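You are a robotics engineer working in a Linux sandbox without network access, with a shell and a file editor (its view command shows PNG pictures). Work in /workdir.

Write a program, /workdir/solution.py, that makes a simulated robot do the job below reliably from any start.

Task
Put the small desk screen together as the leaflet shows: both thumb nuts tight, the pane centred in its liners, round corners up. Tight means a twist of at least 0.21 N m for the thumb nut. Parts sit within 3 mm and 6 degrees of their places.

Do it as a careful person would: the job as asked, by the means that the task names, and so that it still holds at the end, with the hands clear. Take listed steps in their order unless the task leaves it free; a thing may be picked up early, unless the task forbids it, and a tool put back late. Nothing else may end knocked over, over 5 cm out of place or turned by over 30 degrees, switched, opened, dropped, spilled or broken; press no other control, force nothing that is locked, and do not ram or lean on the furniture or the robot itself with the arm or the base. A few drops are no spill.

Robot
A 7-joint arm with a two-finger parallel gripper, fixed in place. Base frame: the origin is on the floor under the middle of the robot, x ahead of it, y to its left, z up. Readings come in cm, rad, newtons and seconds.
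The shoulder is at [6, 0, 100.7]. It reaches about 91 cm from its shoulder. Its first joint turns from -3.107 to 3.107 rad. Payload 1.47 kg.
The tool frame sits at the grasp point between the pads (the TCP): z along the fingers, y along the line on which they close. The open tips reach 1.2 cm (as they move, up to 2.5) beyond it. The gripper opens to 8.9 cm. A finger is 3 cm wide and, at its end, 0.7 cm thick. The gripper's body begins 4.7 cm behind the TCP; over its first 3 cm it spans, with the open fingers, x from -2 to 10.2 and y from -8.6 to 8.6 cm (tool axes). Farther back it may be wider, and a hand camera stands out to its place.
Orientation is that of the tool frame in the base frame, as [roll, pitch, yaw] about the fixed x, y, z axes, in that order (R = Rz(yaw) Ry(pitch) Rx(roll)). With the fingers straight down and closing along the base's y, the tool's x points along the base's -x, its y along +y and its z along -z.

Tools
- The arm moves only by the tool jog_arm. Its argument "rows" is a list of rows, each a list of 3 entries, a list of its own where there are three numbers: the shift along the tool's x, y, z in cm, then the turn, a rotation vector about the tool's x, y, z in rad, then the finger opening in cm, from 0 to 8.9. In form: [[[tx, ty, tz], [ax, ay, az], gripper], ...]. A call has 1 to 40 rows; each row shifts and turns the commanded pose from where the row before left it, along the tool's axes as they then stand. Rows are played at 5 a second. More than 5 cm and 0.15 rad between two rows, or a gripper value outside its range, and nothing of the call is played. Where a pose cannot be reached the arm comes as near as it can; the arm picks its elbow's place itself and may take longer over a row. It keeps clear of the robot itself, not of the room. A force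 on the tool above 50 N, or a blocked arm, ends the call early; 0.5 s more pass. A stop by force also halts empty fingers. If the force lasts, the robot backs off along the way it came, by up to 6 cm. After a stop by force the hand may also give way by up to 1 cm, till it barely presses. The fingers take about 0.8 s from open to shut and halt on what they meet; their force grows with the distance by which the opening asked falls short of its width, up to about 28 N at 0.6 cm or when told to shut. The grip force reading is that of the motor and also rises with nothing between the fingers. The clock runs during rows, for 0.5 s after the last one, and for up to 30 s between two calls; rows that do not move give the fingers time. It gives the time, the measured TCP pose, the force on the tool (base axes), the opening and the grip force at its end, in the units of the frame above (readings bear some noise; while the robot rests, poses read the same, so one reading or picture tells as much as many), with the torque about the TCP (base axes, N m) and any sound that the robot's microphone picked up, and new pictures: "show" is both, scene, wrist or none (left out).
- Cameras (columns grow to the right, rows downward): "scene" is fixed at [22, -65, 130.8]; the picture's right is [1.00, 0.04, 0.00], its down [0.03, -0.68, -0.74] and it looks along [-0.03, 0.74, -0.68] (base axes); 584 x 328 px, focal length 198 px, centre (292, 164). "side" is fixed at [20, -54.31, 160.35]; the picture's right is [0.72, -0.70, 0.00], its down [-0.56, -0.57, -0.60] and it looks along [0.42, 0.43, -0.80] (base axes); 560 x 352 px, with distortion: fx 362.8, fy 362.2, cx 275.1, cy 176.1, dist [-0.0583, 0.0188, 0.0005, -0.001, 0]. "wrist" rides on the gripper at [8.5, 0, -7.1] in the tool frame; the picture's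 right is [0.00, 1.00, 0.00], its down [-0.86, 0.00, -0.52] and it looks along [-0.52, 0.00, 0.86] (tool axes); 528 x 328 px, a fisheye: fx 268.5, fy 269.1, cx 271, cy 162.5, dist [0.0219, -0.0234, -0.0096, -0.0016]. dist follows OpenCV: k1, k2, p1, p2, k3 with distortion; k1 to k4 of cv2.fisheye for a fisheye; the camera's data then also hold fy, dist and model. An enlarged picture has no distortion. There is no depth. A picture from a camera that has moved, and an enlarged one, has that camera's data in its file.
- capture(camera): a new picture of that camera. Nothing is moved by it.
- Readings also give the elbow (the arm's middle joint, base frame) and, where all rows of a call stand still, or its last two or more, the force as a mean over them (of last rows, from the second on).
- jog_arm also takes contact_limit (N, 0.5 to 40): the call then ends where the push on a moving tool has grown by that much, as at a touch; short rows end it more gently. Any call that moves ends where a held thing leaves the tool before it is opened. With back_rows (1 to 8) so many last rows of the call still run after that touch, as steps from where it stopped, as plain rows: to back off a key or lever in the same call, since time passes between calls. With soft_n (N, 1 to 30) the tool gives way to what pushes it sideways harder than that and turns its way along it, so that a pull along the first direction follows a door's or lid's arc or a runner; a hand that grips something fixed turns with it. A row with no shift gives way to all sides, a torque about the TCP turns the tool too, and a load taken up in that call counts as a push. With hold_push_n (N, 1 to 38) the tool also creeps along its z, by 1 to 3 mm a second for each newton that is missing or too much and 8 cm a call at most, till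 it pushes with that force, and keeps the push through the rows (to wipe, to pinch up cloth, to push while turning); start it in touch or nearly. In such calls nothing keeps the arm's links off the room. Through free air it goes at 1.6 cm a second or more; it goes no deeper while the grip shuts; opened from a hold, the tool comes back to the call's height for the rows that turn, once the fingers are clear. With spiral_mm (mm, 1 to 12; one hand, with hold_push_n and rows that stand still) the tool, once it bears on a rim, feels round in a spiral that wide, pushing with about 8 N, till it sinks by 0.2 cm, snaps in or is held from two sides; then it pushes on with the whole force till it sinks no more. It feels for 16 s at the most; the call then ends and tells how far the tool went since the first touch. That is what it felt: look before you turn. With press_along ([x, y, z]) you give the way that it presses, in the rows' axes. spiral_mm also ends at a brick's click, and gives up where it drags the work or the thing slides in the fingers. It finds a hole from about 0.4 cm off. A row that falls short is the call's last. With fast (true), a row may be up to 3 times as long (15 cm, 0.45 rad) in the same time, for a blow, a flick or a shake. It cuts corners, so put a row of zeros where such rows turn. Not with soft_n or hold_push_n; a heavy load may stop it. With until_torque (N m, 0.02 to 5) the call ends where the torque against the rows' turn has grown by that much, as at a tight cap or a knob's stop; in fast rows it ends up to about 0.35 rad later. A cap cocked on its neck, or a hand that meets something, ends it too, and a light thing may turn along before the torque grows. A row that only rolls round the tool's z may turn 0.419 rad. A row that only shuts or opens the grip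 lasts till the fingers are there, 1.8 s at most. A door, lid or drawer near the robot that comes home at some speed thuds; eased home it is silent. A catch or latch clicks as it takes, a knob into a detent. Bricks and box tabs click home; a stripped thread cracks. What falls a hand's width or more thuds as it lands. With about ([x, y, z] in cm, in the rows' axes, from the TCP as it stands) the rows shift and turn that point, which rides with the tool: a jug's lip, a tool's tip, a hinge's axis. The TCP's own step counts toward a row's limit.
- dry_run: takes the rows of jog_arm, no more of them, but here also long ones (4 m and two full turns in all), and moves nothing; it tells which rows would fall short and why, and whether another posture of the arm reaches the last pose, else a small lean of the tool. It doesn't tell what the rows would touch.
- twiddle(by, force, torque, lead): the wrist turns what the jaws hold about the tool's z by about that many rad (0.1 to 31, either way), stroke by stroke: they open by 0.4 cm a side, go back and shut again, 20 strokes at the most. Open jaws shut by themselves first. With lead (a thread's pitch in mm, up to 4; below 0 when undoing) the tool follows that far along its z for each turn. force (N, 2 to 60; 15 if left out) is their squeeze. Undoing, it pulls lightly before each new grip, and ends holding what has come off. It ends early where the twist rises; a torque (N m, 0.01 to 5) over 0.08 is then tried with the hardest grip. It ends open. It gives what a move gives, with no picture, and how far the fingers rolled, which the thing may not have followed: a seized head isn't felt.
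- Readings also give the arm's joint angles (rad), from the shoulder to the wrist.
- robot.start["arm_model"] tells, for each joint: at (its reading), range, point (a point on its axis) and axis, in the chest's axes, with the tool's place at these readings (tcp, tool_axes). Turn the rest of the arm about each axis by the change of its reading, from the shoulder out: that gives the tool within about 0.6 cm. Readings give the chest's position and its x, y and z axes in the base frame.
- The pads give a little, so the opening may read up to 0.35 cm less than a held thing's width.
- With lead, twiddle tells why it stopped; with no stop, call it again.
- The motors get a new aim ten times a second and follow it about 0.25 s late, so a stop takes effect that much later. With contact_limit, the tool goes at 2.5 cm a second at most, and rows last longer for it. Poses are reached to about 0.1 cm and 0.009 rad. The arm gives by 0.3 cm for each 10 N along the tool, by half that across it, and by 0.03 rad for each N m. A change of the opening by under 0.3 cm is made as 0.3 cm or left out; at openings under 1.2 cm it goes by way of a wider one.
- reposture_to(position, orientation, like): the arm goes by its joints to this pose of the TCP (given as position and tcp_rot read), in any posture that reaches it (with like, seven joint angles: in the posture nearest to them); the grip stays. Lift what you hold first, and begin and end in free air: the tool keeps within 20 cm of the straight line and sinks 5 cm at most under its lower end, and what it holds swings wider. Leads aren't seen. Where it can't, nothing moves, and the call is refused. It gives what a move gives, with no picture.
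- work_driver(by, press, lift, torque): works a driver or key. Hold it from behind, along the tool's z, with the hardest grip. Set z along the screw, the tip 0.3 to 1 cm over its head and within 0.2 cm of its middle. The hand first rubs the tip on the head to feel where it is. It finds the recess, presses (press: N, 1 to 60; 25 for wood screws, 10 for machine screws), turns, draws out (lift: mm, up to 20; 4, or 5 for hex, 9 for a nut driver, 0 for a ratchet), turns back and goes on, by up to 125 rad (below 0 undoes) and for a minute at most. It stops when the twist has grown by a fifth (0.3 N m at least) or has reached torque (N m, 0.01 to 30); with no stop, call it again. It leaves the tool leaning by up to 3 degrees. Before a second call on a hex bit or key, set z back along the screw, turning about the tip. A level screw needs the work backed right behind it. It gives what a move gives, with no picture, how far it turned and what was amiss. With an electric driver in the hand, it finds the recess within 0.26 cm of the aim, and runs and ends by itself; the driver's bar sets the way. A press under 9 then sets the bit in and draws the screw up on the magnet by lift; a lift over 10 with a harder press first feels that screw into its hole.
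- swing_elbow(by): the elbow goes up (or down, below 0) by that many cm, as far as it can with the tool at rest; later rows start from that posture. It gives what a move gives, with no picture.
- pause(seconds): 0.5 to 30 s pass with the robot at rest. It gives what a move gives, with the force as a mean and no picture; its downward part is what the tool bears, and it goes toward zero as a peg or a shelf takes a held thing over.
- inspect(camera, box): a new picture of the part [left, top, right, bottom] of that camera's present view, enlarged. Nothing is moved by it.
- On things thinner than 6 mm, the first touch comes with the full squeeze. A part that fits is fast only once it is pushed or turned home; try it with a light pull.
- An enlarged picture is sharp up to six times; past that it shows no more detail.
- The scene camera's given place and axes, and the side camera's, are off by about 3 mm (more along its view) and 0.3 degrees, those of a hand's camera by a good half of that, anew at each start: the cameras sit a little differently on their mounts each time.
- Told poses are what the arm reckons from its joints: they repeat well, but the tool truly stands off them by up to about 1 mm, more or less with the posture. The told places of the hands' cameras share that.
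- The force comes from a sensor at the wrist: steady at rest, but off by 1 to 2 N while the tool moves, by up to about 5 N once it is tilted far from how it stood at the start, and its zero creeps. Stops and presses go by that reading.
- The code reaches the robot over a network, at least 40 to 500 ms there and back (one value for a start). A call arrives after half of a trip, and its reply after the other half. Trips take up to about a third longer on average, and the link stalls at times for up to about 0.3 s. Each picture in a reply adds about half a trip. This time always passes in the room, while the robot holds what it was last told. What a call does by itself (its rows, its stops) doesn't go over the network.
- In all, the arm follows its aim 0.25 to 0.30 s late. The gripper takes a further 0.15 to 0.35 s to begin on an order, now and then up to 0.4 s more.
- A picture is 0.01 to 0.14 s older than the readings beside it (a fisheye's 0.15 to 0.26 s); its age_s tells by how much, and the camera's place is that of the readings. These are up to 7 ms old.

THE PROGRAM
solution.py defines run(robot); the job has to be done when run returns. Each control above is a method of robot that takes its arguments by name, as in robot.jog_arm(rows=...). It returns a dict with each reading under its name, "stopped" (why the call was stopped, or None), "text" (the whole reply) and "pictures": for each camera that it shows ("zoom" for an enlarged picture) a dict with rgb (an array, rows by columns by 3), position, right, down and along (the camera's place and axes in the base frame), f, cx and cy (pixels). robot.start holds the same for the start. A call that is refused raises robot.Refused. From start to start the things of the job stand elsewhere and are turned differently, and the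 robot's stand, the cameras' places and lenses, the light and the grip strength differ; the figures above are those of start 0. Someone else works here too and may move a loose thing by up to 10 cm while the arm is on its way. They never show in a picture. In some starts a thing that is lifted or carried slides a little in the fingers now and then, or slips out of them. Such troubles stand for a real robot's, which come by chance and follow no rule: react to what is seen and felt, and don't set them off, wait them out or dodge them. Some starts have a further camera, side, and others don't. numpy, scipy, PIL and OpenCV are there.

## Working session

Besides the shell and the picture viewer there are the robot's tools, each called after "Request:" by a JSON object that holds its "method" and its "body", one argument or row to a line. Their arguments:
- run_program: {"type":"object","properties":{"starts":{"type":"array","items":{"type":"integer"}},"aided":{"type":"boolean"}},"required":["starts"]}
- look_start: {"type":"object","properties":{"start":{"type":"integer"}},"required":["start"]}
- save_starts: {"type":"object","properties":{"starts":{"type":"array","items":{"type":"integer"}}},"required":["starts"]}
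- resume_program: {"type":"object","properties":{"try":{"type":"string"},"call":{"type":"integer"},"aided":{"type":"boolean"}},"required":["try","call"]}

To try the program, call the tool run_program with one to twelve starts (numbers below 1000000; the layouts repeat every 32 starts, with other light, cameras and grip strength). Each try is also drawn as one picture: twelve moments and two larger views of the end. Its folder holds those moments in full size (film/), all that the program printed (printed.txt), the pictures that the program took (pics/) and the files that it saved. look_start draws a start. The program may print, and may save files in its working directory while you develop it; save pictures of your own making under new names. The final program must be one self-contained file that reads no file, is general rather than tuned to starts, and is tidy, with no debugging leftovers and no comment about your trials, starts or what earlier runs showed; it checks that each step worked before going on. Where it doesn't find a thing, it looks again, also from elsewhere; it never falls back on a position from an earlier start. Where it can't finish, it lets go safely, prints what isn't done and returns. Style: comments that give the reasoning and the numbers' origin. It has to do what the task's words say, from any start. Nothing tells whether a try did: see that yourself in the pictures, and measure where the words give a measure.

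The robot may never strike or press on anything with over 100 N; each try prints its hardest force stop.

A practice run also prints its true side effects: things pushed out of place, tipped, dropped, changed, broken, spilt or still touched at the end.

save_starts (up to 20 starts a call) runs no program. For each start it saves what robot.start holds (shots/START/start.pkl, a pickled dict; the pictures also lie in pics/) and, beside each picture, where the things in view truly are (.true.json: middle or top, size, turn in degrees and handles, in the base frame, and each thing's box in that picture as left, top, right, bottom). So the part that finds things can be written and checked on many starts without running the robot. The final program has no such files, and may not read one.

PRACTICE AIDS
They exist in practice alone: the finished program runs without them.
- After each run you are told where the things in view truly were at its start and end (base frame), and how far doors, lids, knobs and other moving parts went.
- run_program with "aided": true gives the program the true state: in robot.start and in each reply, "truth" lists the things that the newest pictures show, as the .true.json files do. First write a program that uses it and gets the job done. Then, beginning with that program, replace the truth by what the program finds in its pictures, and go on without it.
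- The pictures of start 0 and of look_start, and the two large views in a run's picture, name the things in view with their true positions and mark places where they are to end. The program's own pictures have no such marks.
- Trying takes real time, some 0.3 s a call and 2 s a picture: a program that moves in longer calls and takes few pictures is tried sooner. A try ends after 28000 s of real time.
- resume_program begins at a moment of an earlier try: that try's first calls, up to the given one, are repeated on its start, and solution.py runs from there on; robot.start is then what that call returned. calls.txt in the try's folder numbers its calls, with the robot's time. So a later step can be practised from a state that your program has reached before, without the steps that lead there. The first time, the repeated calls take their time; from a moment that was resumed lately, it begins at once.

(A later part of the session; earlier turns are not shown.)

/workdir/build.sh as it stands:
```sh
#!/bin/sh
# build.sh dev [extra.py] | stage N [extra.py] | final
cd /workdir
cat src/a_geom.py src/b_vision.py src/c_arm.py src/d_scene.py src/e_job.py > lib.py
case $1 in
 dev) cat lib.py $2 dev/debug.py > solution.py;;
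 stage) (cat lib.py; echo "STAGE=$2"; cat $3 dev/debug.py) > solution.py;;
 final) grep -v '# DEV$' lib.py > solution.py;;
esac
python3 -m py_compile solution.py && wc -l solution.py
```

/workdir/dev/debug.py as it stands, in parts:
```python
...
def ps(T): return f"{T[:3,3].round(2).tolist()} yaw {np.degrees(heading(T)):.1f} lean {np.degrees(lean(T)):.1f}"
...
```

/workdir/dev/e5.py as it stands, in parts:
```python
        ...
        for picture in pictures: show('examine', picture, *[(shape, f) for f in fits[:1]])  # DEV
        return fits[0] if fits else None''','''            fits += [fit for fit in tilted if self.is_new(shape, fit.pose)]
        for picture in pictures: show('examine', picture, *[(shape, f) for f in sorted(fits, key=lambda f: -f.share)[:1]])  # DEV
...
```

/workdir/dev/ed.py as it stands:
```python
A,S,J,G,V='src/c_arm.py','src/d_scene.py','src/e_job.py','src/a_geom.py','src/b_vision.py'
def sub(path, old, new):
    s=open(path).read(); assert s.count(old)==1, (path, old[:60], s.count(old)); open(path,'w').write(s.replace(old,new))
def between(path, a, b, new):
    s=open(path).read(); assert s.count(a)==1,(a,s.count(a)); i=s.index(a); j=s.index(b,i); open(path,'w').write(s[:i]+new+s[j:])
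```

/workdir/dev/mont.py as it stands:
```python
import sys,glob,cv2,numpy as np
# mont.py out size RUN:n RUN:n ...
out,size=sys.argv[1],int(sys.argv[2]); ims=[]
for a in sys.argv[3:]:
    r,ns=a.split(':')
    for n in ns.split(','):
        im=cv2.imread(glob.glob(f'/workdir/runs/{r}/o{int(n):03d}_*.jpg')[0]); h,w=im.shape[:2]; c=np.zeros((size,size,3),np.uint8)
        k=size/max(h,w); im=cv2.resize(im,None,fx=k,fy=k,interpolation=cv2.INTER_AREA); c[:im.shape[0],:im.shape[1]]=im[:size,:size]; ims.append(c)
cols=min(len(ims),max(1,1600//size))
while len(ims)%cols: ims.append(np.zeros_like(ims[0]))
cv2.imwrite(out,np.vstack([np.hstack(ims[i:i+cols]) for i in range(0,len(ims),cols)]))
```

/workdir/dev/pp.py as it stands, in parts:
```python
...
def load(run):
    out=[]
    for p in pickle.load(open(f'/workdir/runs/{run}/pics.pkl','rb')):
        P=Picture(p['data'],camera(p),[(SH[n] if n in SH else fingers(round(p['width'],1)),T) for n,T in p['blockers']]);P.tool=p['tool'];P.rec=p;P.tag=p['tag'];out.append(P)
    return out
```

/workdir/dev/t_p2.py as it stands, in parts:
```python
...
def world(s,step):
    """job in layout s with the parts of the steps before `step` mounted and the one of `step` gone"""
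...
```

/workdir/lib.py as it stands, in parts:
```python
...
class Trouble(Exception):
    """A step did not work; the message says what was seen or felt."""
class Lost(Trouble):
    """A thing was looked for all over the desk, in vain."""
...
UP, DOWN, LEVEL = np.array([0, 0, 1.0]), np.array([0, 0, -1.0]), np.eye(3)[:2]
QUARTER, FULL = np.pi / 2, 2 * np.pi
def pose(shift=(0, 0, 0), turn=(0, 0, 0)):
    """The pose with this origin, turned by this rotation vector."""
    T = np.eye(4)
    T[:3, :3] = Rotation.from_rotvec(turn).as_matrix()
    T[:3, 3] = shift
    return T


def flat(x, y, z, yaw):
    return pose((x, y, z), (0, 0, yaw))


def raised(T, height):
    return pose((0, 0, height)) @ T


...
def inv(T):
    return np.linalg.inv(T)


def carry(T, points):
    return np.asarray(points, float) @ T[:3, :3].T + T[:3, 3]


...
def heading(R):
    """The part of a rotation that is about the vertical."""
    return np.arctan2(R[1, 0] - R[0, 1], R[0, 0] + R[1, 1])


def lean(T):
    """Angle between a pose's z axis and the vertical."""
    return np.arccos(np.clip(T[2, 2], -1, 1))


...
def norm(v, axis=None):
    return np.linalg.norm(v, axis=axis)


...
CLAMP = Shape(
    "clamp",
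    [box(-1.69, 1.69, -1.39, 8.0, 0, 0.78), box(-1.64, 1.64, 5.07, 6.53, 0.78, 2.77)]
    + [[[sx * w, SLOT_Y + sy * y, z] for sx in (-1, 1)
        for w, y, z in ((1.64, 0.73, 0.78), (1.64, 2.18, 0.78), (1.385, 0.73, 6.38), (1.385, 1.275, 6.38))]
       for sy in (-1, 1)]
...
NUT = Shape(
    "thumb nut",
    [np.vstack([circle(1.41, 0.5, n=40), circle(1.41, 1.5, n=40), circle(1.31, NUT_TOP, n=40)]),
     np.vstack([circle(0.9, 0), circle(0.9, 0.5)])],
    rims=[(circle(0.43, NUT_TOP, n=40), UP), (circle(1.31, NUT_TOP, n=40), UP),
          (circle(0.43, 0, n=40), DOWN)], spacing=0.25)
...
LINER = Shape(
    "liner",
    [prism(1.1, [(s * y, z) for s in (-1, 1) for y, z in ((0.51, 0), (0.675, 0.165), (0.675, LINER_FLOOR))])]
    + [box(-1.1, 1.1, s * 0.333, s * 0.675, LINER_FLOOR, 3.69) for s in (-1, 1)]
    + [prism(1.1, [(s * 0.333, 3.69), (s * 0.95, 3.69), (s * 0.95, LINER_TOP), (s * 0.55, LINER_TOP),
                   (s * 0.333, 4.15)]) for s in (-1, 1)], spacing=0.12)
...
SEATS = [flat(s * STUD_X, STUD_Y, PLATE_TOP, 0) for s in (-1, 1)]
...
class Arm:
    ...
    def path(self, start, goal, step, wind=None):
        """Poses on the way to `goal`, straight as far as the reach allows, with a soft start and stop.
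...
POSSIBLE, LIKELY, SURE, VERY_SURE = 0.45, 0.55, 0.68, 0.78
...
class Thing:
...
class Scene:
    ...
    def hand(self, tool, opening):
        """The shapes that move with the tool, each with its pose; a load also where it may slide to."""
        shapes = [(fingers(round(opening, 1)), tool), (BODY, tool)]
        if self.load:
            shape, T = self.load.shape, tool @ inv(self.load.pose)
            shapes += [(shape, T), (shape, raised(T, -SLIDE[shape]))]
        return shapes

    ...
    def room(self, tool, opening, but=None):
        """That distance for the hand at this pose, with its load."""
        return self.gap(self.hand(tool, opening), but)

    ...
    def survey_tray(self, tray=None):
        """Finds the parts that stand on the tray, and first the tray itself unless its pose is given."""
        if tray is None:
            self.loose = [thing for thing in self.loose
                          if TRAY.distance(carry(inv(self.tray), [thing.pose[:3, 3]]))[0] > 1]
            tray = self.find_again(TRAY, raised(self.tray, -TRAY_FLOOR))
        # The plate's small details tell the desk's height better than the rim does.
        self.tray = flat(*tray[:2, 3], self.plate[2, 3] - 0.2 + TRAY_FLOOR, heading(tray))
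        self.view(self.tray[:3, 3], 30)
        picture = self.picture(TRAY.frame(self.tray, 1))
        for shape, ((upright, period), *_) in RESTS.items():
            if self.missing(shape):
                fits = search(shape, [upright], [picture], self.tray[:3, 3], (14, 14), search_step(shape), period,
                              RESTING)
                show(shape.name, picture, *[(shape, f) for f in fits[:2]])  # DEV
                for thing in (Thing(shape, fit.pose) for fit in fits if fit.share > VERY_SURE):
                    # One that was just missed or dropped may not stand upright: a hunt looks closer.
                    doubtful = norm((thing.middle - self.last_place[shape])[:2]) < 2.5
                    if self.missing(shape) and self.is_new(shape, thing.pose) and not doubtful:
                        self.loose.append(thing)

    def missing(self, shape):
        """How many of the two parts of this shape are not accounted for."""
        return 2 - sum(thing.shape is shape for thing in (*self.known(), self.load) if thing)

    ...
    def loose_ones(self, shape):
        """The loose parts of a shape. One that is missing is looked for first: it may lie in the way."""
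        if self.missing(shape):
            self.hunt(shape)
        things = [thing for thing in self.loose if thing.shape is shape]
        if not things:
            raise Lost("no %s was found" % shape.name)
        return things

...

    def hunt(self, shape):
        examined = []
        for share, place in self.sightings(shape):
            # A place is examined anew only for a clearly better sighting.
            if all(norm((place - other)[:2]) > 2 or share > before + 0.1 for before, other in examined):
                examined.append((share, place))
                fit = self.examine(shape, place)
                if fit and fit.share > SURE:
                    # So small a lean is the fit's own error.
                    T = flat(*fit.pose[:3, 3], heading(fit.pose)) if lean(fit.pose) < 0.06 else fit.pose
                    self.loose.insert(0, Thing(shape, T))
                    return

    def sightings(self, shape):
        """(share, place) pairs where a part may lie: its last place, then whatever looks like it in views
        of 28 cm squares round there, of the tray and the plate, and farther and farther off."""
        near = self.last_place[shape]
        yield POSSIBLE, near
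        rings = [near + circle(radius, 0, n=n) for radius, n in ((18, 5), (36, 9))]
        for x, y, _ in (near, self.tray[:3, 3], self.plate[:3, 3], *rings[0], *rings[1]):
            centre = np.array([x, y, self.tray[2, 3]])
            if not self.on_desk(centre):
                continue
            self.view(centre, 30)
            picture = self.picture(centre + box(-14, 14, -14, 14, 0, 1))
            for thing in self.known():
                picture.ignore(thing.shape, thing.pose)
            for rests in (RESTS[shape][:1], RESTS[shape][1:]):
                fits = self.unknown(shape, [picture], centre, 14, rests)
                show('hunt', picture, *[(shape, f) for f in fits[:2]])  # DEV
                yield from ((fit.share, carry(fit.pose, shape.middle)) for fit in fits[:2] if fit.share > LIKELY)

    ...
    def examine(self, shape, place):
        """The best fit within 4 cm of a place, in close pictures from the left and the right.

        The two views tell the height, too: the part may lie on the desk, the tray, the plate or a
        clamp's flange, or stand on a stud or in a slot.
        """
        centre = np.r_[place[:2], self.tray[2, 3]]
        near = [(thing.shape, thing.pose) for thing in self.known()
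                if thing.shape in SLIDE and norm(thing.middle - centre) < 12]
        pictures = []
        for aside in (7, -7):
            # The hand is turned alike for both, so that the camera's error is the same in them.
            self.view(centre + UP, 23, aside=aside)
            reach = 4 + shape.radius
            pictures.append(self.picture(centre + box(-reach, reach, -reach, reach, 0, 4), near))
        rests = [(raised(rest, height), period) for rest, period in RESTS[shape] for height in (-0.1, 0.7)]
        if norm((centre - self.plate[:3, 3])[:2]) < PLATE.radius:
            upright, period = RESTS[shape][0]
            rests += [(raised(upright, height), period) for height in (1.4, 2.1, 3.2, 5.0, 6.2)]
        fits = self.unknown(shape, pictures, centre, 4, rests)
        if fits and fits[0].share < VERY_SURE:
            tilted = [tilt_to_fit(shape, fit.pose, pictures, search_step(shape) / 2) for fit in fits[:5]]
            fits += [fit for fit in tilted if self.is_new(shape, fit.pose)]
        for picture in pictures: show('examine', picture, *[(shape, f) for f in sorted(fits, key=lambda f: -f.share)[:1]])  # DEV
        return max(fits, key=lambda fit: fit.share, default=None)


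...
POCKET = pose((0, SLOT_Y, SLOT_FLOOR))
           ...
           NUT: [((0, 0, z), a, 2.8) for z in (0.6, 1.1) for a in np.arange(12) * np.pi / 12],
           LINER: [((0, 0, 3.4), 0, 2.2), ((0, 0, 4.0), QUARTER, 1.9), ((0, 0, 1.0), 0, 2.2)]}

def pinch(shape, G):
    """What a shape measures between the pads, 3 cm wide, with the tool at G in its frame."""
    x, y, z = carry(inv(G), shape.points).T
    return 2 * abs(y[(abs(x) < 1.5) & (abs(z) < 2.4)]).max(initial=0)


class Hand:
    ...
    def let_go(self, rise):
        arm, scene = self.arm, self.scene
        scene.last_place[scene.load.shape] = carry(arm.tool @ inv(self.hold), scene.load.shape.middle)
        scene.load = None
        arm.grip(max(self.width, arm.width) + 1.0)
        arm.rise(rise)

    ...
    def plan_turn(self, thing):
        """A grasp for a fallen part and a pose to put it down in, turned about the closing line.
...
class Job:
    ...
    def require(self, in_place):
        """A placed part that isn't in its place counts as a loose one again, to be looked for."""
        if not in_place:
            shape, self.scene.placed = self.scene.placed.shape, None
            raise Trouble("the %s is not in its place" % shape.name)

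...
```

```bash
cd /workdir && for s in 148 137 155 156 140; do echo "=== $s"; awk '/DROPPED thumb/{p=1} /DROPPED liner/{p=0} p' runs/034_start$s/log.txt | grep 'HOP\|at_stud\|at_clamp\|held\|hand change\|vs expected\|FIT .* thumb nut thumb nut.*share 0.[89]' | grep -v examine | awk '!s[$3 $4 $5 $6 $7 $8]++' | cut -c1-120 | tail -32; done
```

```text
=== 148
FIT 54 at_stud stud [72.03, -30.45, 75.63] yaw 79.0 lean 0.2 share 0.94
   vs expected [-0.02, 0.02, -0.04] yaw -0.0 lean 0.2
FIT 56 held thumb nut [69.44, -32.43, 82.96] yaw 79.3 lean 0.4 share 0.95
   in hand change [-0.01 -0.01  0.05] [ 0.21 -0.38  0.  ]
  HOP [-0.  0.] left 0.66
FIT 57 held thumb nut [72.06, -30.44, 78.56] yaw 79.2 lean 1.6 share 0.93
   in hand change [-0.    0.    0.01] [ 0.06 -0.1   0.  ]
  HOP [0.  0.1] left 0.16
FIT 58 thumb nut thumb nut [63.91, 7.23, 75.37] yaw -1.0 lean 0.1 share 0.95
FIT 65 thumb nut thumb nut [74.85, -6.34, 75.8] yaw -2.1 lean 0.1 share 0.98
FIT 66 at_clamp clamp [75.83, -10.9, 75.68] yaw 79.2 lean 0.3 share 0.55
   vs expected [-0.15, -0.16, -0.02] yaw -0.0 lean 0.3
FIT 68 at_stud stud [75.85, -10.94, 75.63] yaw 79.2 lean 0.2 share 0.74
   vs expected [-0.03, -0.02, -0.06] yaw -0.0 lean 0.0
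FIT 70 held thumb nut [75.13, -13.67, 82.97] yaw 79.1 lean 0.2 share 0.96
   in hand change [-0.01 -0.01  0.03] [ 0.09 -0.16 -0.02]
  HOP [ 0. -0.] left 0.86
FIT 71 held thumb nut [75.88, -10.95, 78.58] yaw 79.2 lean 0.3 share 0.86
   in hand change [ 0.04 -0.   -0.02] [ 0.09 -0.21 -0.02]
  HOP [0.  0.1] left 0.83
FIT 72 held thumb nut [75.73, -10.89, 78.61] yaw 79.2 lean 0.3 share 0.85
   in hand change [0.02 0.   0.01] [ 0.11 -0.86 -0.  ]
  HOP [-0.  -0.1] left 0.83
FIT 73 held thumb nut [75.99, -10.94, 78.59] yaw 79.2 lean 0.4 share 0.87
   in hand change [ 0.01  0.   -0.  ] [ 0.03 -0.34  0.01]
  HOP [0.1 0. ] left 0.83
FIT 74 held thumb nut [75.92, -10.84, 78.61] yaw 79.3 lean 0.3 share 0.84
   in hand change [0.01 0.   0.01] [ 0.07 -0.66 -0.02]
  HOP [-0.1  0. ] left 0.84
FIT 75 held thumb nut [75.77, -11.04, 78.56] yaw 79.3 lean 1.0 share 0.89
   in hand change [ 0.04  0.   -0.01] [ 0.12 -0.89  0.02]
  HOP [0.  0.2] left 0.19
=== 137
FIT 60 thumb nut thumb nut [59.12, 16.94, 75.49] yaw -0.0 lean 0.0 share 0.92
FIT 60 thumb nut thumb nut [63.41, 11.64, 75.53] yaw -0.0 lean 0.0 share 0.91
FIT 62 thumb nut thumb nut [63.42, 11.66, 75.46] yaw -0.0 lean 0.1 share 0.96
FIT 63 at_clamp clamp [63.7, -25.02, 75.69] yaw -105.0 lean 0.3 share 0.73
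   vs expected [0.02, 0.08, -0.16] yaw 0.2 lean 0.1
FIT 65 at_stud stud [63.72, -25.04, 75.72] yaw -105.0 lean 0.3 share 0.86
   vs expected [0.01, 0.02, 0.03] yaw 0.0 lean 0.0
FIT 67 held thumb nut [62.81, -27.85, 82.96] yaw -105.3 lean 0.6 share 0.93
   in hand change [-0.01 -0.02  0.05] [ 0.16 -0.69 -0.01]
  HOP [ 0. -0.] left 0.87
FIT 68 held thumb nut [63.69, -25.04, 78.63] yaw -105.0 lean 0.3 share 0.93
   in hand change [ 0.03  0.   -0.04] [ 0.03  0.28 -0.  ]
  HOP [0.  0.1] left 0.8
FIT 69 held thumb nut [63.86, -25.09, 78.68] yaw -105.0 lean 0.4 share 0.94
   in hand change [ 0.01  0.   -0.  ] [ 0.01 -0.08 -0.  ]
  HOP [ 0.  -0.1] left 0.17
FIT 70 thumb nut thumb nut [59.15, 16.94, 75.43] yaw -0.0 lean 0.1 share 0.96
FIT 84 thumb nut thumb nut [54.43, 1.59, 75.05] yaw 1.2 lean 0.1 share 0.90
FIT 85 at_clamp clamp [68.88, -5.71, 75.75] yaw -105.1 lean 0.2 share 0.83
   vs expected [0.03, 0.06, -0.17] yaw 0.1 lean 0.1
FIT 87 at_stud stud [68.85, -5.67, 75.8] yaw -105.1 lean 0.1 share 0.93
   vs expected [-0.02, -0.04, 0.04] yaw 0.0 lean 0.1
FIT 89 held thumb nut [68.04, -8.55, 83.16] yaw -105.1 lean 0.3 share 0.91
   in hand change [-0.01 -0.03  0.05] [-0.26 -0.37  0.  ]
  HOP [0. 0.] left 0.65
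FIT 90 held thumb nut [68.94, -5.7, 78.56] yaw -105.3 lean 0.1 share 0.96
   in hand change [ 0.04  0.   -0.04] [-0.04 -0.05 -0.  ]
  HOP [-0.   0.1] left 0.68
FIT 91 held thumb nut [68.91, -5.7, 78.6] yaw -105.3 lean 0.1 share 0.94
   in hand change [-0.   -0.    0.01] [-0.06 -0.17 -0.  ]
  HOP [-0.  -0.1] left 0.05
=== 155
FIT 40 thumb nut thumb nut [55.43, 22.31, 75.36] yaw 0.0 lean 0.0 share 0.94
FIT 44 thumb nut thumb nut [55.47, 22.24, 75.39] yaw 0.0 lean 0.0 share 0.97
FIT 45 at_clamp clamp [61.91, -16.09, 75.69] yaw -89.8 lean 0.1 share 0.79
   vs expected [0.09, 0.18, -0.16] yaw -0.4 lean 0.1
FIT 47 at_stud stud [61.87, -16.07, 75.73] yaw -89.8 lean 0.1 share 0.93
   vs expected [-0.02, -0.04, 0.04] yaw 0.0 lean 0.1
FIT 49 held thumb nut [61.71, -18.98, 83.08] yaw -89.3 lean 0.2 share 0.97
   in hand change [-0.07 -0.04  0.02] [-0.23 -0.29 -0.02]
  HOP [0. 0.] left 0.79
FIT 50 held thumb nut [61.91, -16.09, 78.64] yaw -89.8 lean 1.5 share 0.94
   in hand change [ 0.07 -0.   -0.03] [-0.12 -1.34  0.02]
  HOP [0.  0.1] left 0.76
FIT 51 held thumb nut [62.02, -16.06, 78.63] yaw -89.8 lean 0.4 share 0.95
   in hand change [-0.   -0.01  0.01] [-0.04 -0.19  0.03]
  HOP [ 0.  -0.1] left 0.12
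FIT 52 thumb nut thumb nut [56.21, 6.43, 75.01] yaw 0.1 lean 0.1 share 0.90
FIT 66 thumb nut thumb nut [50.45, 1.59, 75.05] yaw 10.0 lean 0.1 share 0.93
FIT 67 at_clamp clamp [61.65, 3.96, 75.74] yaw -89.4 lean 0.1 share 0.90
   vs expected [0.07, 0.16, -0.12] yaw 0.1 lean 0.2
FIT 69 at_stud stud [61.62, 3.96, 75.78] yaw -89.4 lean 0.0 share 0.92
   vs expected [-0.01, -0.04, 0.05] yaw -0.0 lean 0.1
FIT 71 held thumb nut [61.49, 1.07, 83.08] yaw -89.2 lean 0.1 share 0.99
   in hand change [-0.07 -0.02  0.02] [ 0.16 -0.24  0.  ]
  HOP [-0.  0.] left 0.07
=== 156
FIT 54 thumb nut thumb nut [58.03, 22.58, 75.3] yaw 0.0 lean 0.0 share 0.93
FIT 58 thumb nut thumb nut [71.92, -13.21, 75.78] yaw 0.2 lean 0.2 share 0.94
FIT 59 at_clamp clamp [75.22, -21.69, 75.68] yaw 92.2 lean 0.3 share 0.66
   vs expected [0.05, -0.04, -0.17] yaw 0.2 lean 0.2
FIT 61 at_stud stud [75.19, -21.7, 75.67] yaw 92.2 lean 0.2 share 0.90
   vs expected [-0.01, 0.04, -0.01] yaw -0.0 lean 0.1
FIT 63 held thumb nut [73.1, -23.93, 83.03] yaw 91.9 lean 0.3 share 0.97
   in hand change [ 0.02 -0.03  0.02] [-0.11 -0.26  0.  ]
  HOP [0. 0.] left 0.11
FIT 64 thumb nut thumb nut [58.01, 22.54, 75.37] yaw 0.0 lean 0.1 share 0.96
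FIT 71 thumb nut thumb nut [72.02, 4.48, 75.81] yaw -0.0 lean 0.2 share 0.96
FIT 72 at_clamp clamp [74.53, -1.72, 75.61] yaw 92.0 lean 0.1 share 0.57
   vs expected [0.04, -0.09, -0.23] yaw 0.0 lean 0.1
FIT 74 at_stud stud [74.52, -1.66, 75.53] yaw 92.0 lean 0.0 share 0.90
   vs expected [0.06, 0.01, -0.07] yaw 0.0 lean 0.1
FIT 76 held thumb nut [74.52, -4.81, 83.04] yaw 91.9 lean 0.3 share 0.98
   in hand change [ 0.01 -0.02  0.03] [ 0.15  0.02 -0.  ]
  HOP [-0.  0.] left 0.95
FIT 77 held thumb nut [74.51, -1.7, 78.57] yaw 91.9 lean 0.5 share 0.98
   in hand change [ 0.02  0.   -0.02] [ 0.06 -0.23 -0.01]
  HOP [0.  0.1] left 0.26
=== 140
FIT 62 thumb nut thumb nut [61.61, 17.93, 75.32] yaw 0.0 lean 0.0 share 0.89
FIT 68 thumb nut thumb nut [55.73, -1.35, 75.01] yaw -3.3 lean 0.1 share 0.92
FIT 69 at_clamp clamp [64.59, -24.28, 75.8] yaw -97.8 lean 0.2 share 0.90
   vs expected [0.04, -0.05, -0.05] yaw 0.4 lean 0.1
FIT 71 at_stud stud [64.57, -24.23, 75.87] yaw -97.8 lean 0.2 share 0.92
   vs expected [-0.05, -0.02, 0.07] yaw 0.0 lean 0.0
FIT 73 held thumb nut [64.15, -27.2, 83.05] yaw -98.2 lean 1.0 share 0.95
   in hand change [-0.04 -0.03  0.06] [-0.37 -0.52 -0.  ]
  HOP [0. 0.] left -0.04
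FIT 74 thumb nut thumb nut [61.64, 17.91, 75.42] yaw 0.0 lean 0.1 share 0.96
FIT 77 thumb nut thumb nut [63.73, 11.34, 75.46] yaw 1.0 lean 0.0 share 0.91
FIT 79 thumb nut thumb nut [63.73, 11.32, 75.41] yaw 1.0 lean 0.1 share 0.90
FIT 80 at_clamp clamp [67.62, -4.49, 75.69] yaw -98.3 lean 0.0 share 0.89
   vs expected [-0.0, 0.11, -0.16] yaw 0.1 lean 0.1
FIT 82 at_stud stud [67.54, -4.48, 75.73] yaw -98.3 lean 0.1 share 0.97
   vs expected [0.01, -0.08, 0.04] yaw 0.0 lean 0.1
FIT 84 held thumb nut [67.04, -7.44, 83.11] yaw -98.6 lean 1.0 share 0.97
   in hand change [ 0.02 -0.01  0.03] [ 0.19 -0.98 -0.01]
  HOP [-0.  0.] left 0.72
FIT 85 held thumb nut [67.59, -4.47, 78.61] yaw -98.2 lean 0.3 share 0.95
   in hand change [ 0.02  0.   -0.02] [ 0.05  0.15 -0.  ]
  HOP [-0.   0.1] left 0.75
FIT 86 held thumb nut [67.67, -4.48, 78.68] yaw -98.2 lean 0.2 share 0.94
   in hand change [ 0. -0.  0.] [ 0.02 -0.05 -0.  ]
  HOP [ 0.  -0.1] left 0.1
```

```bash
cd /workdir && python3 dev/mont.py a.png 500 034_start140:108,109 && cat > dev/t_w.py <<'E'
import sys; sys.path.insert(0,'/workdir/dev'); sys.argv=sys.argv[:1]
from t_p2 import *
pk=pickle.load(open('/workdir/runs/034_start140/pics.pkl','rb'))
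j,_,_=world(12,5); sc=j.scene
sc.plate=pk[105]['fits'][0][1]
far,near=sorted(SEATS,key=lambda s:(sc.plate@s)[1,3])
sc.mounted=[(CLAMP,s) for s in SEATS]+[(NUT,s@pose(UP*1.55)) for s in SEATS]+[(LINER,far@POCKET)]
th=Thing(LINER,pk[108]['fits'][0][1])
for k in range(4):
    G,goal=j.hand.plan_turn(th); a=th.pose@G; o=pinch(LINER,G)+1.4
    print(ps(a),'w',o,'rooms',[round(sc.room(raised(a,h),o),2) for h in (0,1,2,3,4,5,6)],[round(sc.room(a@pose((0,0,-h)),o),2) for h in (0,1,2,3,4,5,6)],'->',ps(goal))
    j.hand.tried.append(a)
E
python3 dev/t_w.py; cat dev/reach.py | head -30
```

```text
import sys,json,glob,pickle
sys.path.insert(0,'/workdir')
from lib import *
import lib
lib.log=lambda *a:None
np.set_printoptions(precision=2,suppress=True,linewidth=200)
def truth(s):
    T={}
    for f in glob.glob(f'/workdir/shots/{s}/**/*.true.json',recursive=True):
        d=json.load(open(f)); d=d if isinstance(d,list) else d.get('things',d)
        for t in d: T.setdefault(t['name'],t)
    return T
class R: pass
def job(s):
    r=R(); r.start=pickle.load(open(f'/workdir/shots/{s}/start.pkl','rb')); j=Job(r); T=truth(s)
    p,q=T['screen foot plate'],T['frosted pane']
    j.scene.plate=flat(*p['centre'][:2],75.2,np.radians(p['yaw'])); j.scene.pane=Thing(PANE,flat(*q['centre'][:2],76.2,np.radians(q['yaw'])))
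    return j
if __name__=='__main__':
  for s in range(32):
    j=job(s);a=j.arm;T=j.scene.pane.pose
    rows=[(np.degrees(np.pi-lean(G)),a.spare(T@G),a.spare(raised(T@G,6)),a.spare(j.pane_home(G)@G),a.spare(raised(j.pane_home(G)@G,5))) for G in j.pane_grasps()]
    rows=np.array(rows); ok=rows[:,1:].min(1)>0.7
    best=rows[rows[:,1:].min(1).argmax()]
    print(s,'first',rows[ok][0] if ok.any() else None,'best',best, j.robot.start['position'],j.robot.start['joint angles'][:3])Traceback (most recent call last):
  File "/workdir/dev/t_w.py", line 11, in <module>
    print(ps(a),'w',o,'rooms',[round(sc.room(raised(a,h),o),2) for h in (0,1,2,3,4,5,6)],[round(sc.room(a@pose((0,0,-h)),o),2) for h in (0,1,2,3,4,5,6)],'->',ps(goal))
          ^^
NameError: name 'ps' is not defined. Did you mean: 'pk'?
```

View /workdir/a.png

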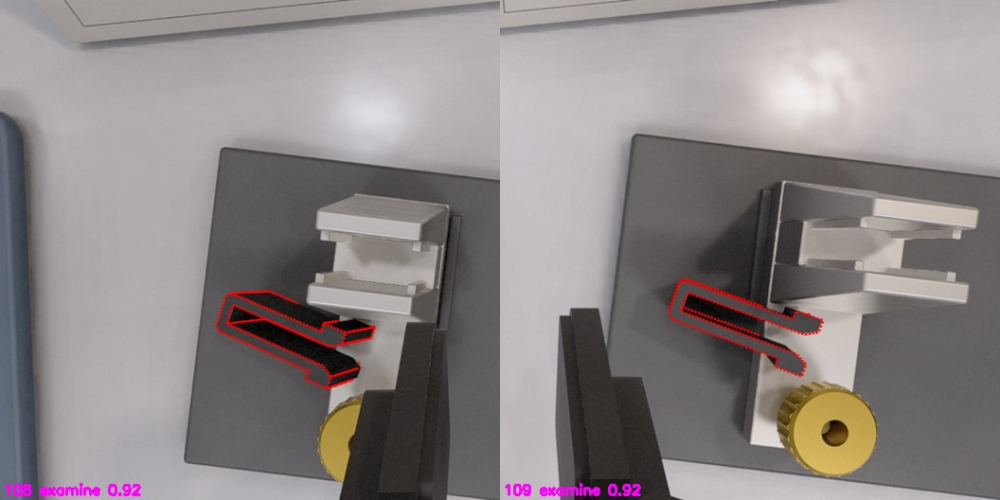

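```bash
cd /workdir && sed -i '2a ps=lambda T: f"{T[:3,3].round(2).tolist()} yaw {np.degrees(heading(T)):.1f} lean {np.degrees(lean(T)):.1f}"\nlib.ps=ps' dev/t_w.py && python3 dev/t_w.py | sed 's/np.float64//g'; python3 - <<'E'
exec(open('/workdir/dev/ed.py').read())
sub(J,"LINER: [((0, 0, 3.4), 0, 2.2), ((0, 0, 4.0), QUARTER, 1.9), ((0, 0, 1.0), 0, 2.2)]}",
"LINER: [((0, 0, 3.4), 0, 2.2), ((0, 0, 4.0), QUARTER, 1.9), ((0, 0, 1.0), 0, 2.2),\n                   ((0, 0, 0.6), QUARTER, 1.35)]}")
E
./build.sh dev; python3 dev/t_w.py | sed 's/np.float64//g'
```

```text
[70.7, -2.26, 79.41] yaw -87.6 lean 163.2 w 3.3 rooms [(-0.44), (-0.44), (-0.53), (-0.47), (-0.41), (0.01), (0.97)] [(-0.44), (-0.35), (-0.21), (-0.17), (-0.04), (0.23), (1.23)] -> [53.52, -1.13, 76.1] yaw 0.0 lean 90.0
[70.73, -2.19, 79.34] yaw 88.9 lean 160.2 w 3.3 rooms [(-0.44), (-0.43), (-0.41), (-0.47), (-0.41), (-0.02), (0.92)] [(-0.44), (-0.3), (-0.16), (-0.13), (0.13), (0.3), (1.27)] -> [53.52, -1.13, 76.1] yaw 0.0 lean 90.0
[70.24, -3.43, 79.74] yaw -36.6 lean 174.4 w 3.3000000000000003 rooms [(-0.5), (-0.43), (-0.54), (-0.49), (-0.42), (0.14), (1.14)] [(-0.5), (-0.38), (-0.62), (-0.52), (-0.44), (0.17), (1.17)] -> [55.78, -3.39, 76.1] yaw 90.0 lean 90.0
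[70.51, -2.71, 79.74] yaw 53.7 lean 176.6 w 3.3 rooms [(-0.49), (-0.43), (-0.53), (-0.47), (-0.41), (0.17), (1.17)] [(-0.49), (-0.39), (-0.62), (-0.52), (-0.43), (0.18), (1.18)] -> [55.78, -3.39, 76.1] yaw 90.0 lean 90.0
1919 solution.py
[71.48, -0.24, 78.89] yaw -67.3 lean 170.9 w 2.7500000000000004 rooms [(0.59), (0.78), (0.77), (0.89), (0.92), (0.94), (0.97)] [(0.59), (0.92), (0.97), (1.25), (1.43), (1.6), (1.76)] -> [55.78, 1.13, 76.1] yaw -90.0 lean 90.0
[71.52, -0.15, 78.87] yaw 102.0 lean 168.0 w 2.75 rooms [(0.62), (0.72), (0.72), (0.82), (0.88), (0.89), (1.02)] [(0.62), (0.91), (1.03), (1.32), (1.54), (1.72), (1.9)] -> [53.52, -1.13, 76.1] yaw 0.0 lean 90.0
[71.65, 0.23, 78.96] yaw 162.4 lean 175.1 w 2.750000000000001 rooms [(0.56), (1.05), (1.18), (1.55), (1.63), (1.71), (1.78)] [(0.56), (0.98), (1.15), (1.42), (1.5), (1.59), (1.76)] -> [55.78, 1.13, 76.1] yaw -90.0 lean 90.0
[71.59, 0.07, 79.02] yaw 26.4 lean 170.8 w 2.75 rooms [(0.55), (0.66), (0.95), (1.36), (1.52), (1.68), (1.84)] [(0.55), (0.52), (0.91), (1.19), (1.28), (1.3), (1.31)] -> [55.78, 1.13, 76.1] yaw -90.0 lean 90.0
```

```bash
cd /workdir && grep -n -B7 'Trouble: the fingers met\|Trouble: a move was\|not between' runs/034_start148/log.txt | grep -v 'vs expected\|tray tray\|foot plate\|liner liner' | cut -c1-250; echo; grep -n -B6 'not between' runs/034_start147/log.txt | cut -c1-250; echo;  grep -n -B6 -A2 'Trouble: the part slipped' runs/034_start140/log.txt runs/034_start152/log.txt | cut -d/ -f3- | cut -c1-200; grep -h TRUTH runs/034_start148/log.txt | tail -4
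```

```text
293-FIT 87 placed liner [66.23, -29.28, 78.6] yaw 78.7 lean 0.3 share 0.97
294-   PLACED off [0.04, 0.03, 0.01] yaw -0.4 lean 0.4
295-FIT 88 examine liner [66.97, -28.19, 80.74] yaw -3.2 lean 177.1 share 0.74
296-FIT 89 examine liner [66.97, -28.19, 80.74] yaw -3.2 lean 177.1 share 0.74
297-   turn up [66.97, -28.19, 80.74] yaw -3.2 lean 177.1 tool [67.01, -28.1, 81.23] yaw 3.7 lean 175.3 -> [57.15, -1.47, 79.9] yaw -180.0 lean 176.5
298-  #332 jog_ n=3 {'contact_limit': 8} t=677.1 p=[67.01, -28.12, 86.27] F=[0.1, 0.2, 0.0] T=[-0.05, 0.02, -0.01] w=3.56 g=0.1 q3,7=-0.4,-0.0,1.4 
299-  #334 jog_ n=12 {'contact_limit': 6} t=680.1 p=[67.21, -28.17, 84.49] F=[0.1, 0.3, 1.2] T=[-0.02, 0.04, -0.02] w=3.59 g=0.2 q3,7=-0.4,-0.0,1.4 ["stopped in row 7: the force on the tool changed by as much as was asked; the commanded pose now lies
300:Trouble: the fingers met something on the way to the liner.
--
306-FIT 93 examine liner [65.39, -30.9, 80.89] yaw 140.4 lean 175.2 share 0.75
307-FIT 94 examine liner [65.39, -30.9, 80.89] yaw 140.4 lean 175.2 share 0.75
308-   turn up [65.39, -30.9, 80.89] yaw 140.4 lean 175.2 tool [65.9, -28.5, 79.92] yaw 80.4 lean 112.9 -> [57.16, 0.07, 78.1] yaw -90.0 lean 157.1
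309-  #348 jog_ n=6 {'contact_limit': 8} t=738.8 p=[65.89, -28.49, 84.95] F=[0.1, -0.1, 0.1] T=[0.01, 0.0, -0.03] w=3.64 g=0.0 q3,7=0.5,-1.1,1.8 
310-  #350 jog_ n=12 {'contact_limit': 6} t=741.8 p=[65.87, -28.55, 82.84] F=[1.2, -0.6, 0.3] T=[-0.01, -0.01, -0.03] w=3.64 g=0.4 q3,7=0.5,-1.1,1.8 ["stopped in row 7: the force on the tool changed by as much as was asked; the commanded pose now lie
311:Trouble: the fingers met something on the way to the liner.
--
317-FIT 98 examine liner [68.14, -30.53, 76.88] yaw -102.1 lean 89.0 share 0.72
318-FIT 99 examine liner [68.14, -30.53, 76.88] yaw -102.1 lean 89.0 share 0.72
319-   turn up [68.14, -30.53, 76.88] yaw -102.1 lean 89.0 tool [63.76, -29.65, 79.06] yaw 169.4 lean 131.1 -> [57.15, -3.3, 79.44] yaw 90.0 lean 139.9
320-  #364 jog_ n=8 {'contact_limit': 8} t=794.5 p=[63.72, -29.62, 84.56] F=[-0.5, 0.7, -0.1] T=[-0.06, -0.01, -0.07] w=3.59 g=0.3 q3,7=-1.2,0.8,-0.9 ["stopped in row 8: the force on the tool changed by as much as was asked; the commanded pose now li
321:Trouble: a move was stopped: stopped in row 8: the force on the tool changed by as much as was asked; the commanded pose now lies on the row's line, as far along as the tool got.
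--
369-FIT 122 examine liner [66.88, -12.48, 76.18] yaw 166.0 lean 86.4 share 0.71
370-FIT 123 examine liner [66.88, -12.48, 76.18] yaw 166.0 lean 86.4 share 0.71
371-   turn up [66.88, -12.48, 76.18] yaw 166.0 lean 86.4 tool [66.75, -12.43, 78.41] yaw -45.4 lean 176.0 -> [57.14, 0.79, 77.79] yaw -90.0 lean 177.1
372-  #443 jog_ n=9 {'contact_limit': 8} t=1070.0 p=[66.82, -12.45, 83.37] F=[0.1, 0.7, 0.3] T=[-0.12, 0.01, -0.03] w=3.56 g=0.0 q3,7=-0.1,-0.1,1.5 
373-  #445 jog_ n=11 {'contact_limit': 6} t=1074.0 p=[66.7, -12.41, 78.36] F=[0.3, 0.7, 0.2] T=[-0.12, 0.04, -0.02] w=3.56 g=0.0 q3,7=-0.1,-0.1,1.4 
374:Trouble: the liner is not between the fingers.

88-FIT 33 liner liner [57.99, 26.72, 75.13] yaw 83.2 lean 0.1 share 0.85
89-FIT 34 examine clamp [63.75, 10.89, 76.74] yaw -114.0 lean 92.0 share 0.86
90-FIT 35 examine clamp [63.75, 10.89, 76.74] yaw -114.0 lean 92.0 share 0.86
91-   turn up [63.75, 10.89, 76.74] yaw -114.0 lean 92.0 tool [67.4, 5.06, 78.96] yaw 62.3 lean 143.2 -> [53.93, 0.91, 78.7] yaw 90.0 lean 124.8
92-  #104 jog_ n=8 {'contact_limit': 8} t=303.1 p=[67.46, 5.15, 83.92] F=[0.2, 0.5, 0.0] T=[-0.05, 0.04, -0.01] w=5.57 g=0.0 q3,7=-0.0,-0.1,1.2 
93-  #106 jog_ n=11 {'contact_limit': 6} t=307.3 p=[67.46, 5.05, 79.05] F=[0.7, 0.9, 1.8] T=[-0.04, 0.07, -0.05] w=5.57 g=0.1 q3,7=-0.0,-0.0,1.1 
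94:Trouble: the clamp is not between the fingers.

log.txt-116-  #117 jog_ n=5 {'contact_limit': 8} t=350.9 p=[73.72, 26.47, 84.87] F=[0.5, -0.4, -0.3] T=[0.06, 0.07, 0.01] w=4.61 g=0.1 q3,7=0.2,0.6,-2.7 
log.txt-117-FIT 45 clamp clamp [68.26, 25.88, 75.4] yaw -83.2 lean 0.1 share 0.92
log.txt-118-  #120 jog_ n=13 {'contact_limit': 6} t=356.8 p=[73.74, 26.51, 78.85] F=[0.6, -0.4, -0.3] T=[0.06, 0.09, 0.02] w=4.61 g=0.0 q3,7=0.1,0.6,-2.7 
log.txt-119-  #122 jog_ n=3 {'contact_limit': 12} t=360.7 p=[73.71, 26.54, 79.85] F=[0.5, -0.4, -2.0] T=[0.07, 0.06, 0.01] w=3.31 g=28.1 q3,7=0.1,0.6,-2.7 
log.txt-120-   carry at 2
log.txt-121-  #123 jog_ n=3  t=362.4 p=[73.69, 26.58, 85.53] F=[0.4, -0.4, -0.2] T=[0.06, 0.06, 0.02] w=0.0 g=20.4 q3,7=0.2,0.6,-2.7 ['stopped in row 3: the held thing left the tool; the commanded pos
log.txt:122:Trouble: the part slipped out of the fingers.
log.txt-123-t: 362.4 | position: [73.69, 26.58, 85.53] | tcp_rot: [3.14, 0.086, -3.023] | wrist_force: [0.4, -0.4, -0.2] | wrist_torque: [0.06, 0.06, 0.02] | width: 0.0 | grip_force: 20.4 | joint angl
log.txt-124-FIT 46 foot plate foot plate [69.41, -14.94, 75.06] yaw -98.2 lean 0.2 share 0.92
--
log.txt-86-  #95 jog_ n=5 {'contact_limit': 8} t=247.8 p=[58.47, 11.13, 85.16] F=[0.6, 0.0, -0.2] T=[-0.01, 0.09, 0.02] w=4.46 g=0.0 q3,7=-0.5,0.7,-1.6 
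log.txt-87-FIT 33 clamp clamp [55.42, 16.06, 75.81] yaw -148.5 lean 0.2 share 0.96
log.txt-88-  #98 jog_ n=13 {'contact_limit': 6} t=252.8 p=[58.43, 11.22, 79.17] F=[0.6, 0.1, -0.3] T=[-0.02, 0.09, 0.03] w=4.46 g=0.1 q3,7=-0.4,0.7,-1.6 
log.txt-89-  #100 jog_ n=3 {'contact_limit': 12} t=255.6 p=[58.38, 11.18, 80.23] F=[0.4, -0.3, -1.7] T=[0.02, 0.05, 0.01] w=3.31 g=25.4 q3,7=-0.4,0.7,-1.6 
log.txt-90-   carry at 2
log.txt-91-  #101 jog_ n=3  t=257.0 p=[58.41, 11.22, 85.4] F=[0.3, -0.2, -0.2] T=[0.03, 0.04, 0.02] w=0.0 g=17.0 q3,7=-0.5,0.7,-1.6 ['stopped in row 3: the held thing left the tool; the commanded pose
log.txt:92:Trouble: the part slipped out of the fingers.
log.txt-93-t: 257.0 | position: [58.41, 11.22, 85.4] | tcp_rot: [-3.142, -0.002, 2.121] | wrist_force: [0.3, -0.2, -0.2] | wrist_torque: [0.03, 0.04, 0.02] | width: 0.0 | grip_force: 17.0 | joint angl
log.txt-94-FIT 34 foot plate foot plate [53.73, -3.85, 75.21] yaw -96.3 lean 0.3 share 0.89
   TRUTH {'name': 'clamp liner', 'centre': [64.0, 25.2, 76.5], 'size': [2.2, 1.9, 4.5], 'yaw': -160.0, 'tilt': 90, 'foot_top_z': [75.4, 77.6]}
   TRUTH {'name': 'clamp liner', 'centre': [63.4, 20.0, 77.6], 'size': [2.2, 1.9, 4.5], 'yaw': -109.0, 'tilt': 0, 'foot_top_z': [75.4, 79.9]}
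   TRUTH {'name': 'clamp liner', 'centre': [51.7, -0.7, 76.1], 'size': [2.2, 1.9, 4.5], 'yaw': 12.0, 'tilt': 90, 'foot_top_z': [75.0, 77.2]}
   TRUTH {'name': 'clamp liner', 'centre': [66.2, -29.4, 80.8], 'size': [2.2, 1.9, 4.5], 'yaw': 78.0, 'tilt': 0, 'foot_top_z': [78.6, 83.1]}
```

```bash
cd /workdir && awk '/DROPPED liner/{c++} c>=1' runs/034_start148/log.txt | grep 'FIT\|Trouble\|DROP\|turn up\|HOP' | grep -v 'tray tray\|foot plate\|held\|at_clamp' | cut -c1-120 | awk '!s[$3 $4 $5 $6 $7 $8 $NF]++' | head -70; echo; grep -h 'examine' runs/034_*/log.txt | awk 'NR%2==0{print $4,$NF}' | sort | awk '{a[$1]=a[$1]" "$2} END{for(k in a) print k,a[k]}'
```

```text
DROPPED liner row 1 of 34 near [63.6, 19.21, 82.17] yaw -100.4 lean 0.1
Trouble: forced drop.
FIT 79 liner liner [63.36, 20.03, 75.27] yaw 70.8 lean 0.0 share 0.89
FIT 79 liner liner [63.71, 23.95, 75.13] yaw 52.9 lean 0.2 share 0.69
FIT 80 examine liner [63.33, 20.04, 75.33] yaw 71.0 lean 0.2 share 0.96
FIT 82 liner liner [63.31, 20.0, 75.36] yaw 70.6 lean 0.1 share 1.00
  HOP [ 0. -0.] left -0.22
FIT 87 placed liner [66.23, -29.28, 78.6] yaw 78.7 lean 0.3 share 0.97
FIT 88 examine liner [66.97, -28.19, 80.74] yaw -3.2 lean 177.1 share 0.74
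   turn up [66.97, -28.19, 80.74] yaw -3.2 lean 177.1 tool [67.01, -28.1, 81.23] yaw 3.7 lean 175.3 -> [57.15, -1.47, 79
Trouble: the fingers met something on the way to the liner.
FIT 92 liner liner [64.1, 23.72, 75.31] yaw 53.8 lean 0.1 share 0.70
FIT 92 liner liner [57.68, 24.64, 75.42] yaw 165.9 lean 0.0 share 0.41
FIT 93 examine liner [65.39, -30.9, 80.89] yaw 140.4 lean 175.2 share 0.75
   turn up [65.39, -30.9, 80.89] yaw 140.4 lean 175.2 tool [65.9, -28.5, 79.92] yaw 80.4 lean 112.9 -> [57.16, 0.07, 78.
FIT 97 liner liner [63.92, 23.83, 75.46] yaw 53.2 lean 0.1 share 0.74
FIT 97 liner liner [54.62, 24.58, 75.3] yaw 171.7 lean 0.0 share 0.38
FIT 98 examine liner [68.14, -30.53, 76.88] yaw -102.1 lean 89.0 share 0.72
   turn up [68.14, -30.53, 76.88] yaw -102.1 lean 89.0 tool [63.76, -29.65, 79.06] yaw 169.4 lean 131.1 -> [57.15, -3.3,
Trouble: a move was stopped: stopped in row 8: the force on the tool changed by as much as was asked; the commanded pose
FIT 102 liner liner [63.39, 24.2, 75.35] yaw 50.8 lean 0.1 share 0.68
FIT 102 liner liner [65.78, 24.88, 75.32] yaw 45.3 lean 0.0 share 0.52
FIT 103 examine liner [67.12, -27.67, 79.44] yaw 117.5 lean 169.1 share 0.63
FIT 105 hunt liner [61.63, -42.5, 75.14] yaw 162.2 lean 2.4 share 0.63
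FIT 105 hunt liner [64.2, -41.77, 75.44] yaw 161.0 lean 1.8 share 0.60
FIT 106 examine liner [67.39, -43.42, 75.46] yaw -120.8 lean 86.5 share 0.48
FIT 108 examine liner [62.28, -41.58, 76.18] yaw -25.8 lean 93.0 share 0.57
FIT 110 hunt liner [64.47, -40.93, 75.31] yaw -16.7 lean 81.4 share 0.73
FIT 110 hunt liner [63.07, -41.55, 75.83] yaw 68.4 lean 88.9 share 0.66
FIT 111 examine liner [62.9, -45.58, 76.01] yaw 160.2 lean 3.4 share 0.54
FIT 113 hunt liner [63.97, 23.79, 75.89] yaw 53.5 lean 2.0 share 0.76
FIT 113 hunt liner [55.33, 25.07, 75.53] yaw 178.0 lean 6.3 share 0.24
FIT 114 examine liner [62.52, 23.39, 76.46] yaw 53.0 lean 90.5 share 0.91
   turn up [62.52, 23.39, 76.46] yaw 53.0 lean 90.5 tool [64.71, 26.28, 78.49] yaw -127.3 lean 164.8 -> [57.16, -3.51, 7
FIT 116 examine liner [57.16, -1.4, 74.95] yaw 89.4 lean 0.1 share 0.96
FIT 118 liner liner [57.15, -1.4, 74.96] yaw 89.6 lean 0.0 share 0.99
DROPPED liner row 11 of 28 near [64.9, -4.34, 85.56] yaw 6.6 lean 0.2
FIT 121 liner liner [60.63, 16.48, 75.39] yaw 93.2 lean 0.0 share 0.34
FIT 121 liner liner [54.66, 24.23, 75.35] yaw -1.0 lean 0.0 share 0.34
FIT 122 examine liner [66.88, -12.48, 76.18] yaw 166.0 lean 86.4 share 0.71
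   turn up [66.88, -12.48, 76.18] yaw 166.0 lean 86.4 tool [66.75, -12.43, 78.41] yaw -45.4 lean 176.0 -> [57.14, 0.79, 
Trouble: the liner is not between the fingers.
FIT 126 liner liner [60.61, 15.92, 75.4] yaw 91.6 lean 0.0 share 0.35
FIT 126 liner liner [60.67, 19.78, 75.44] yaw 104.2 lean 0.0 share 0.27
FIT 127 examine liner [68.69, -3.35, 76.67] yaw -12.3 lean 83.4 share 0.61
FIT 129 hunt liner [53.28, -1.24, 75.97] yaw 169.4 lean 2.5 share 0.58
FIT 129 hunt liner [52.67, -3.45, 75.43] yaw 69.7 lean 5.0 share 0.53
FIT 130 examine liner [49.46, -0.08, 76.02] yaw -15.4 lean 89.9 share 0.87
   turn up [49.46, -0.08, 76.02] yaw -15.4 lean 89.9 tool [54.15, -1.38, 77.95] yaw -15.4 lean 130.2 -> [57.11, -3.39, 7
FIT 132 examine liner [57.11, -1.52, 74.97] yaw 89.4 lean 0.1 share 0.95
FIT 134 liner liner [57.09, -1.53, 74.94] yaw 89.7 lean 0.1 share 1.00
  HOP [0. 0.] left -0.14
FIT 139 placed liner [69.98, -9.62, 78.57] yaw 79.3 lean 0.3 share 0.98

liner  0.37 0.38 0.45 0.48 0.52 0.54 0.54 0.56 0.57 0.57 0.60 0.60 0.61 0.63 0.64 0.68 0.71 0.72 0.73 0.74 0.75 0.84 0.84 0.84 0.84 0.85 0.85 0.85 0.85 0.86 0.86 0.86 0.86 0.86 0.86 0.87 0.87 0.87 0.88 0.88 0.88 0.88 0.89 0.89 0.89 0.90 0.90 0.91 0.91 0.92 0.92 0.92 0.92 0.93 0.93 0.93 0.94 0.94 0.94 0.94 0.95 0.95 0.95 0.95 0.96 0.96 0.96 0.96 0.96 0.96 0.97 1.00 1.00
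thumb  0.00 0.13 0.28 0.43 0.48 0.77 0.79 0.80 0.81 0.82 0.82 0.82 0.83 0.83 0.84 0.84 0.85 0.86 0.86 0.86 0.89 0.89 0.89 0.90 0.91 0.91 0.91 0.93 0.93 0.93 0.93 0.94 0.94 0.94 0.97 0.97 0.97
clamp  0.35 0.42 0.45 0.64 0.76 0.76 0.76 0.77 0.79 0.79 0.81 0.82 0.83 0.83 0.83 0.84 0.85 0.85 0.86 0.86 0.87 0.87 0.88 0.89 0.89 0.89 0.89 0.90 0.90 0.90 0.91 0.92 0.92 0.93 0.93 0.95 0.96
```

```bash
cd /workdir && cat > dev/e13.py <<'E'
exec(open('dev/ed.py').read())
sub(S,'''        if self.missing(shape):
            self.hunt(shape)
        things =''','''        for _ in range(self.missing(shape)):
            if not self.hunt(shape):
                break
        things =''')
between(S,'''    def hunt(self, shape):''','''    def sightings(self, shape):''','''    def hunt(self, shape):
        """Looks for a missing part and lists it among the loose ones. True if it was found.

        A liner's few straight edges match those of a clamp and its shadow by chance, so a middling
        fit of one counts only if no better one turns up.
        """
        examined, fits = [], []
        for share, place in self.sightings(shape):
            # A place is examined anew only for a clearly better sighting.
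            if all(norm((place - other)[:2]) > 2 or share > before + 0.1 for before, other in examined):
                examined.append((share, place))
                fits += [fit for fit in self.examine(shape, place) if fit.share > SURE]
                if any(shape is not LINER or fit.share > VERY_SURE for fit in fits):
                    break
        if fits:
            T = max(fits, key=lambda fit: fit.share).pose
            # So small a lean is the fit's own error.
            self.loose.insert(0, Thing(shape, flat(*T[:3, 3], heading(T)) if lean(T) < 0.06 else T))
        return bool(fits)

''')
sub(S,'''"""The best fit within 4 cm of a place, in close''','''"""Fits within 4 cm of a place, in close''')
sub(S,'''        return max(fits, key=lambda fit: fit.share, default=None)''','''        return fits''')
sub(J,'''        scene.last_place[scene.load.shape] = carry(arm.tool @ inv(self.hold), scene.load.shape.middle)
        scene.load = None''','''        if not scene.placed:
            scene.last_place[scene.load.shape] = carry(arm.tool @ inv(self.hold), scene.load.shape.middle)
        scene.load = None''')
sub(J,'''            shape, self.scene.placed = self.scene.placed.shape, None
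            raise Trouble("the %s is not in its place" % shape.name)''','''            placed, self.scene.placed = self.scene.placed, None
            self.scene.last_place[placed.shape] = placed.middle
            raise Trouble("the %s is not in its place" % placed.shape.name)''')
E
python3 dev/e13.py && ./build.sh dev dev/drop2.py && grep -n "last_place" src/*.py
```

```text
1959 solution.py
src/d_scene.py:41:        self.last_place = {}  # for each shape, where such a part was last missed or let go
src/d_scene.py:234:        self.last_place = dict.fromkeys(RESTS, tray[:3, 3])
src/d_scene.py:254:                    doubtful = norm((thing.middle - self.last_place[shape])[:2]) < 2.5
src/d_scene.py:277:        self.last_place[thing.shape] = thing.middle
src/d_scene.py:302:        near = self.last_place[shape]
src/e_job.py:141:            scene.last_place[scene.load.shape] = carry(arm.tool @ inv(self.hold), scene.load.shape.middle)
src/e_job.py:402:            self.scene.last_place[placed.shape] = placed.middle
```

```bash
cd /workdir && cat > dev/e14.py <<'E'
exec(open('dev/ed.py').read())
sub(S,'''"""The loose parts of a shape. One that is missing is looked for first: it may lie in the way."""''',
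'''"""The loose parts of a shape, fallen ones first. Any that is missing is looked for: it may lie in the way."""''')
sub(S,'''            raise Lost("no %s was found" % shape.name)
        return things''','''            raise Lost("no %s was found" % shape.name)
        return sorted(things, key=lambda thing: -lean(thing.pose))''')
sub(S,"self.loose.insert(0, Thing(shape, flat(","self.loose.append(Thing(shape, flat(")
E
python3 dev/e14.py && ./build.sh dev dev/drop2.py && awk 'length>120' lib.py | grep -v '# DEV$'
```

```text
1959 solution.py
```

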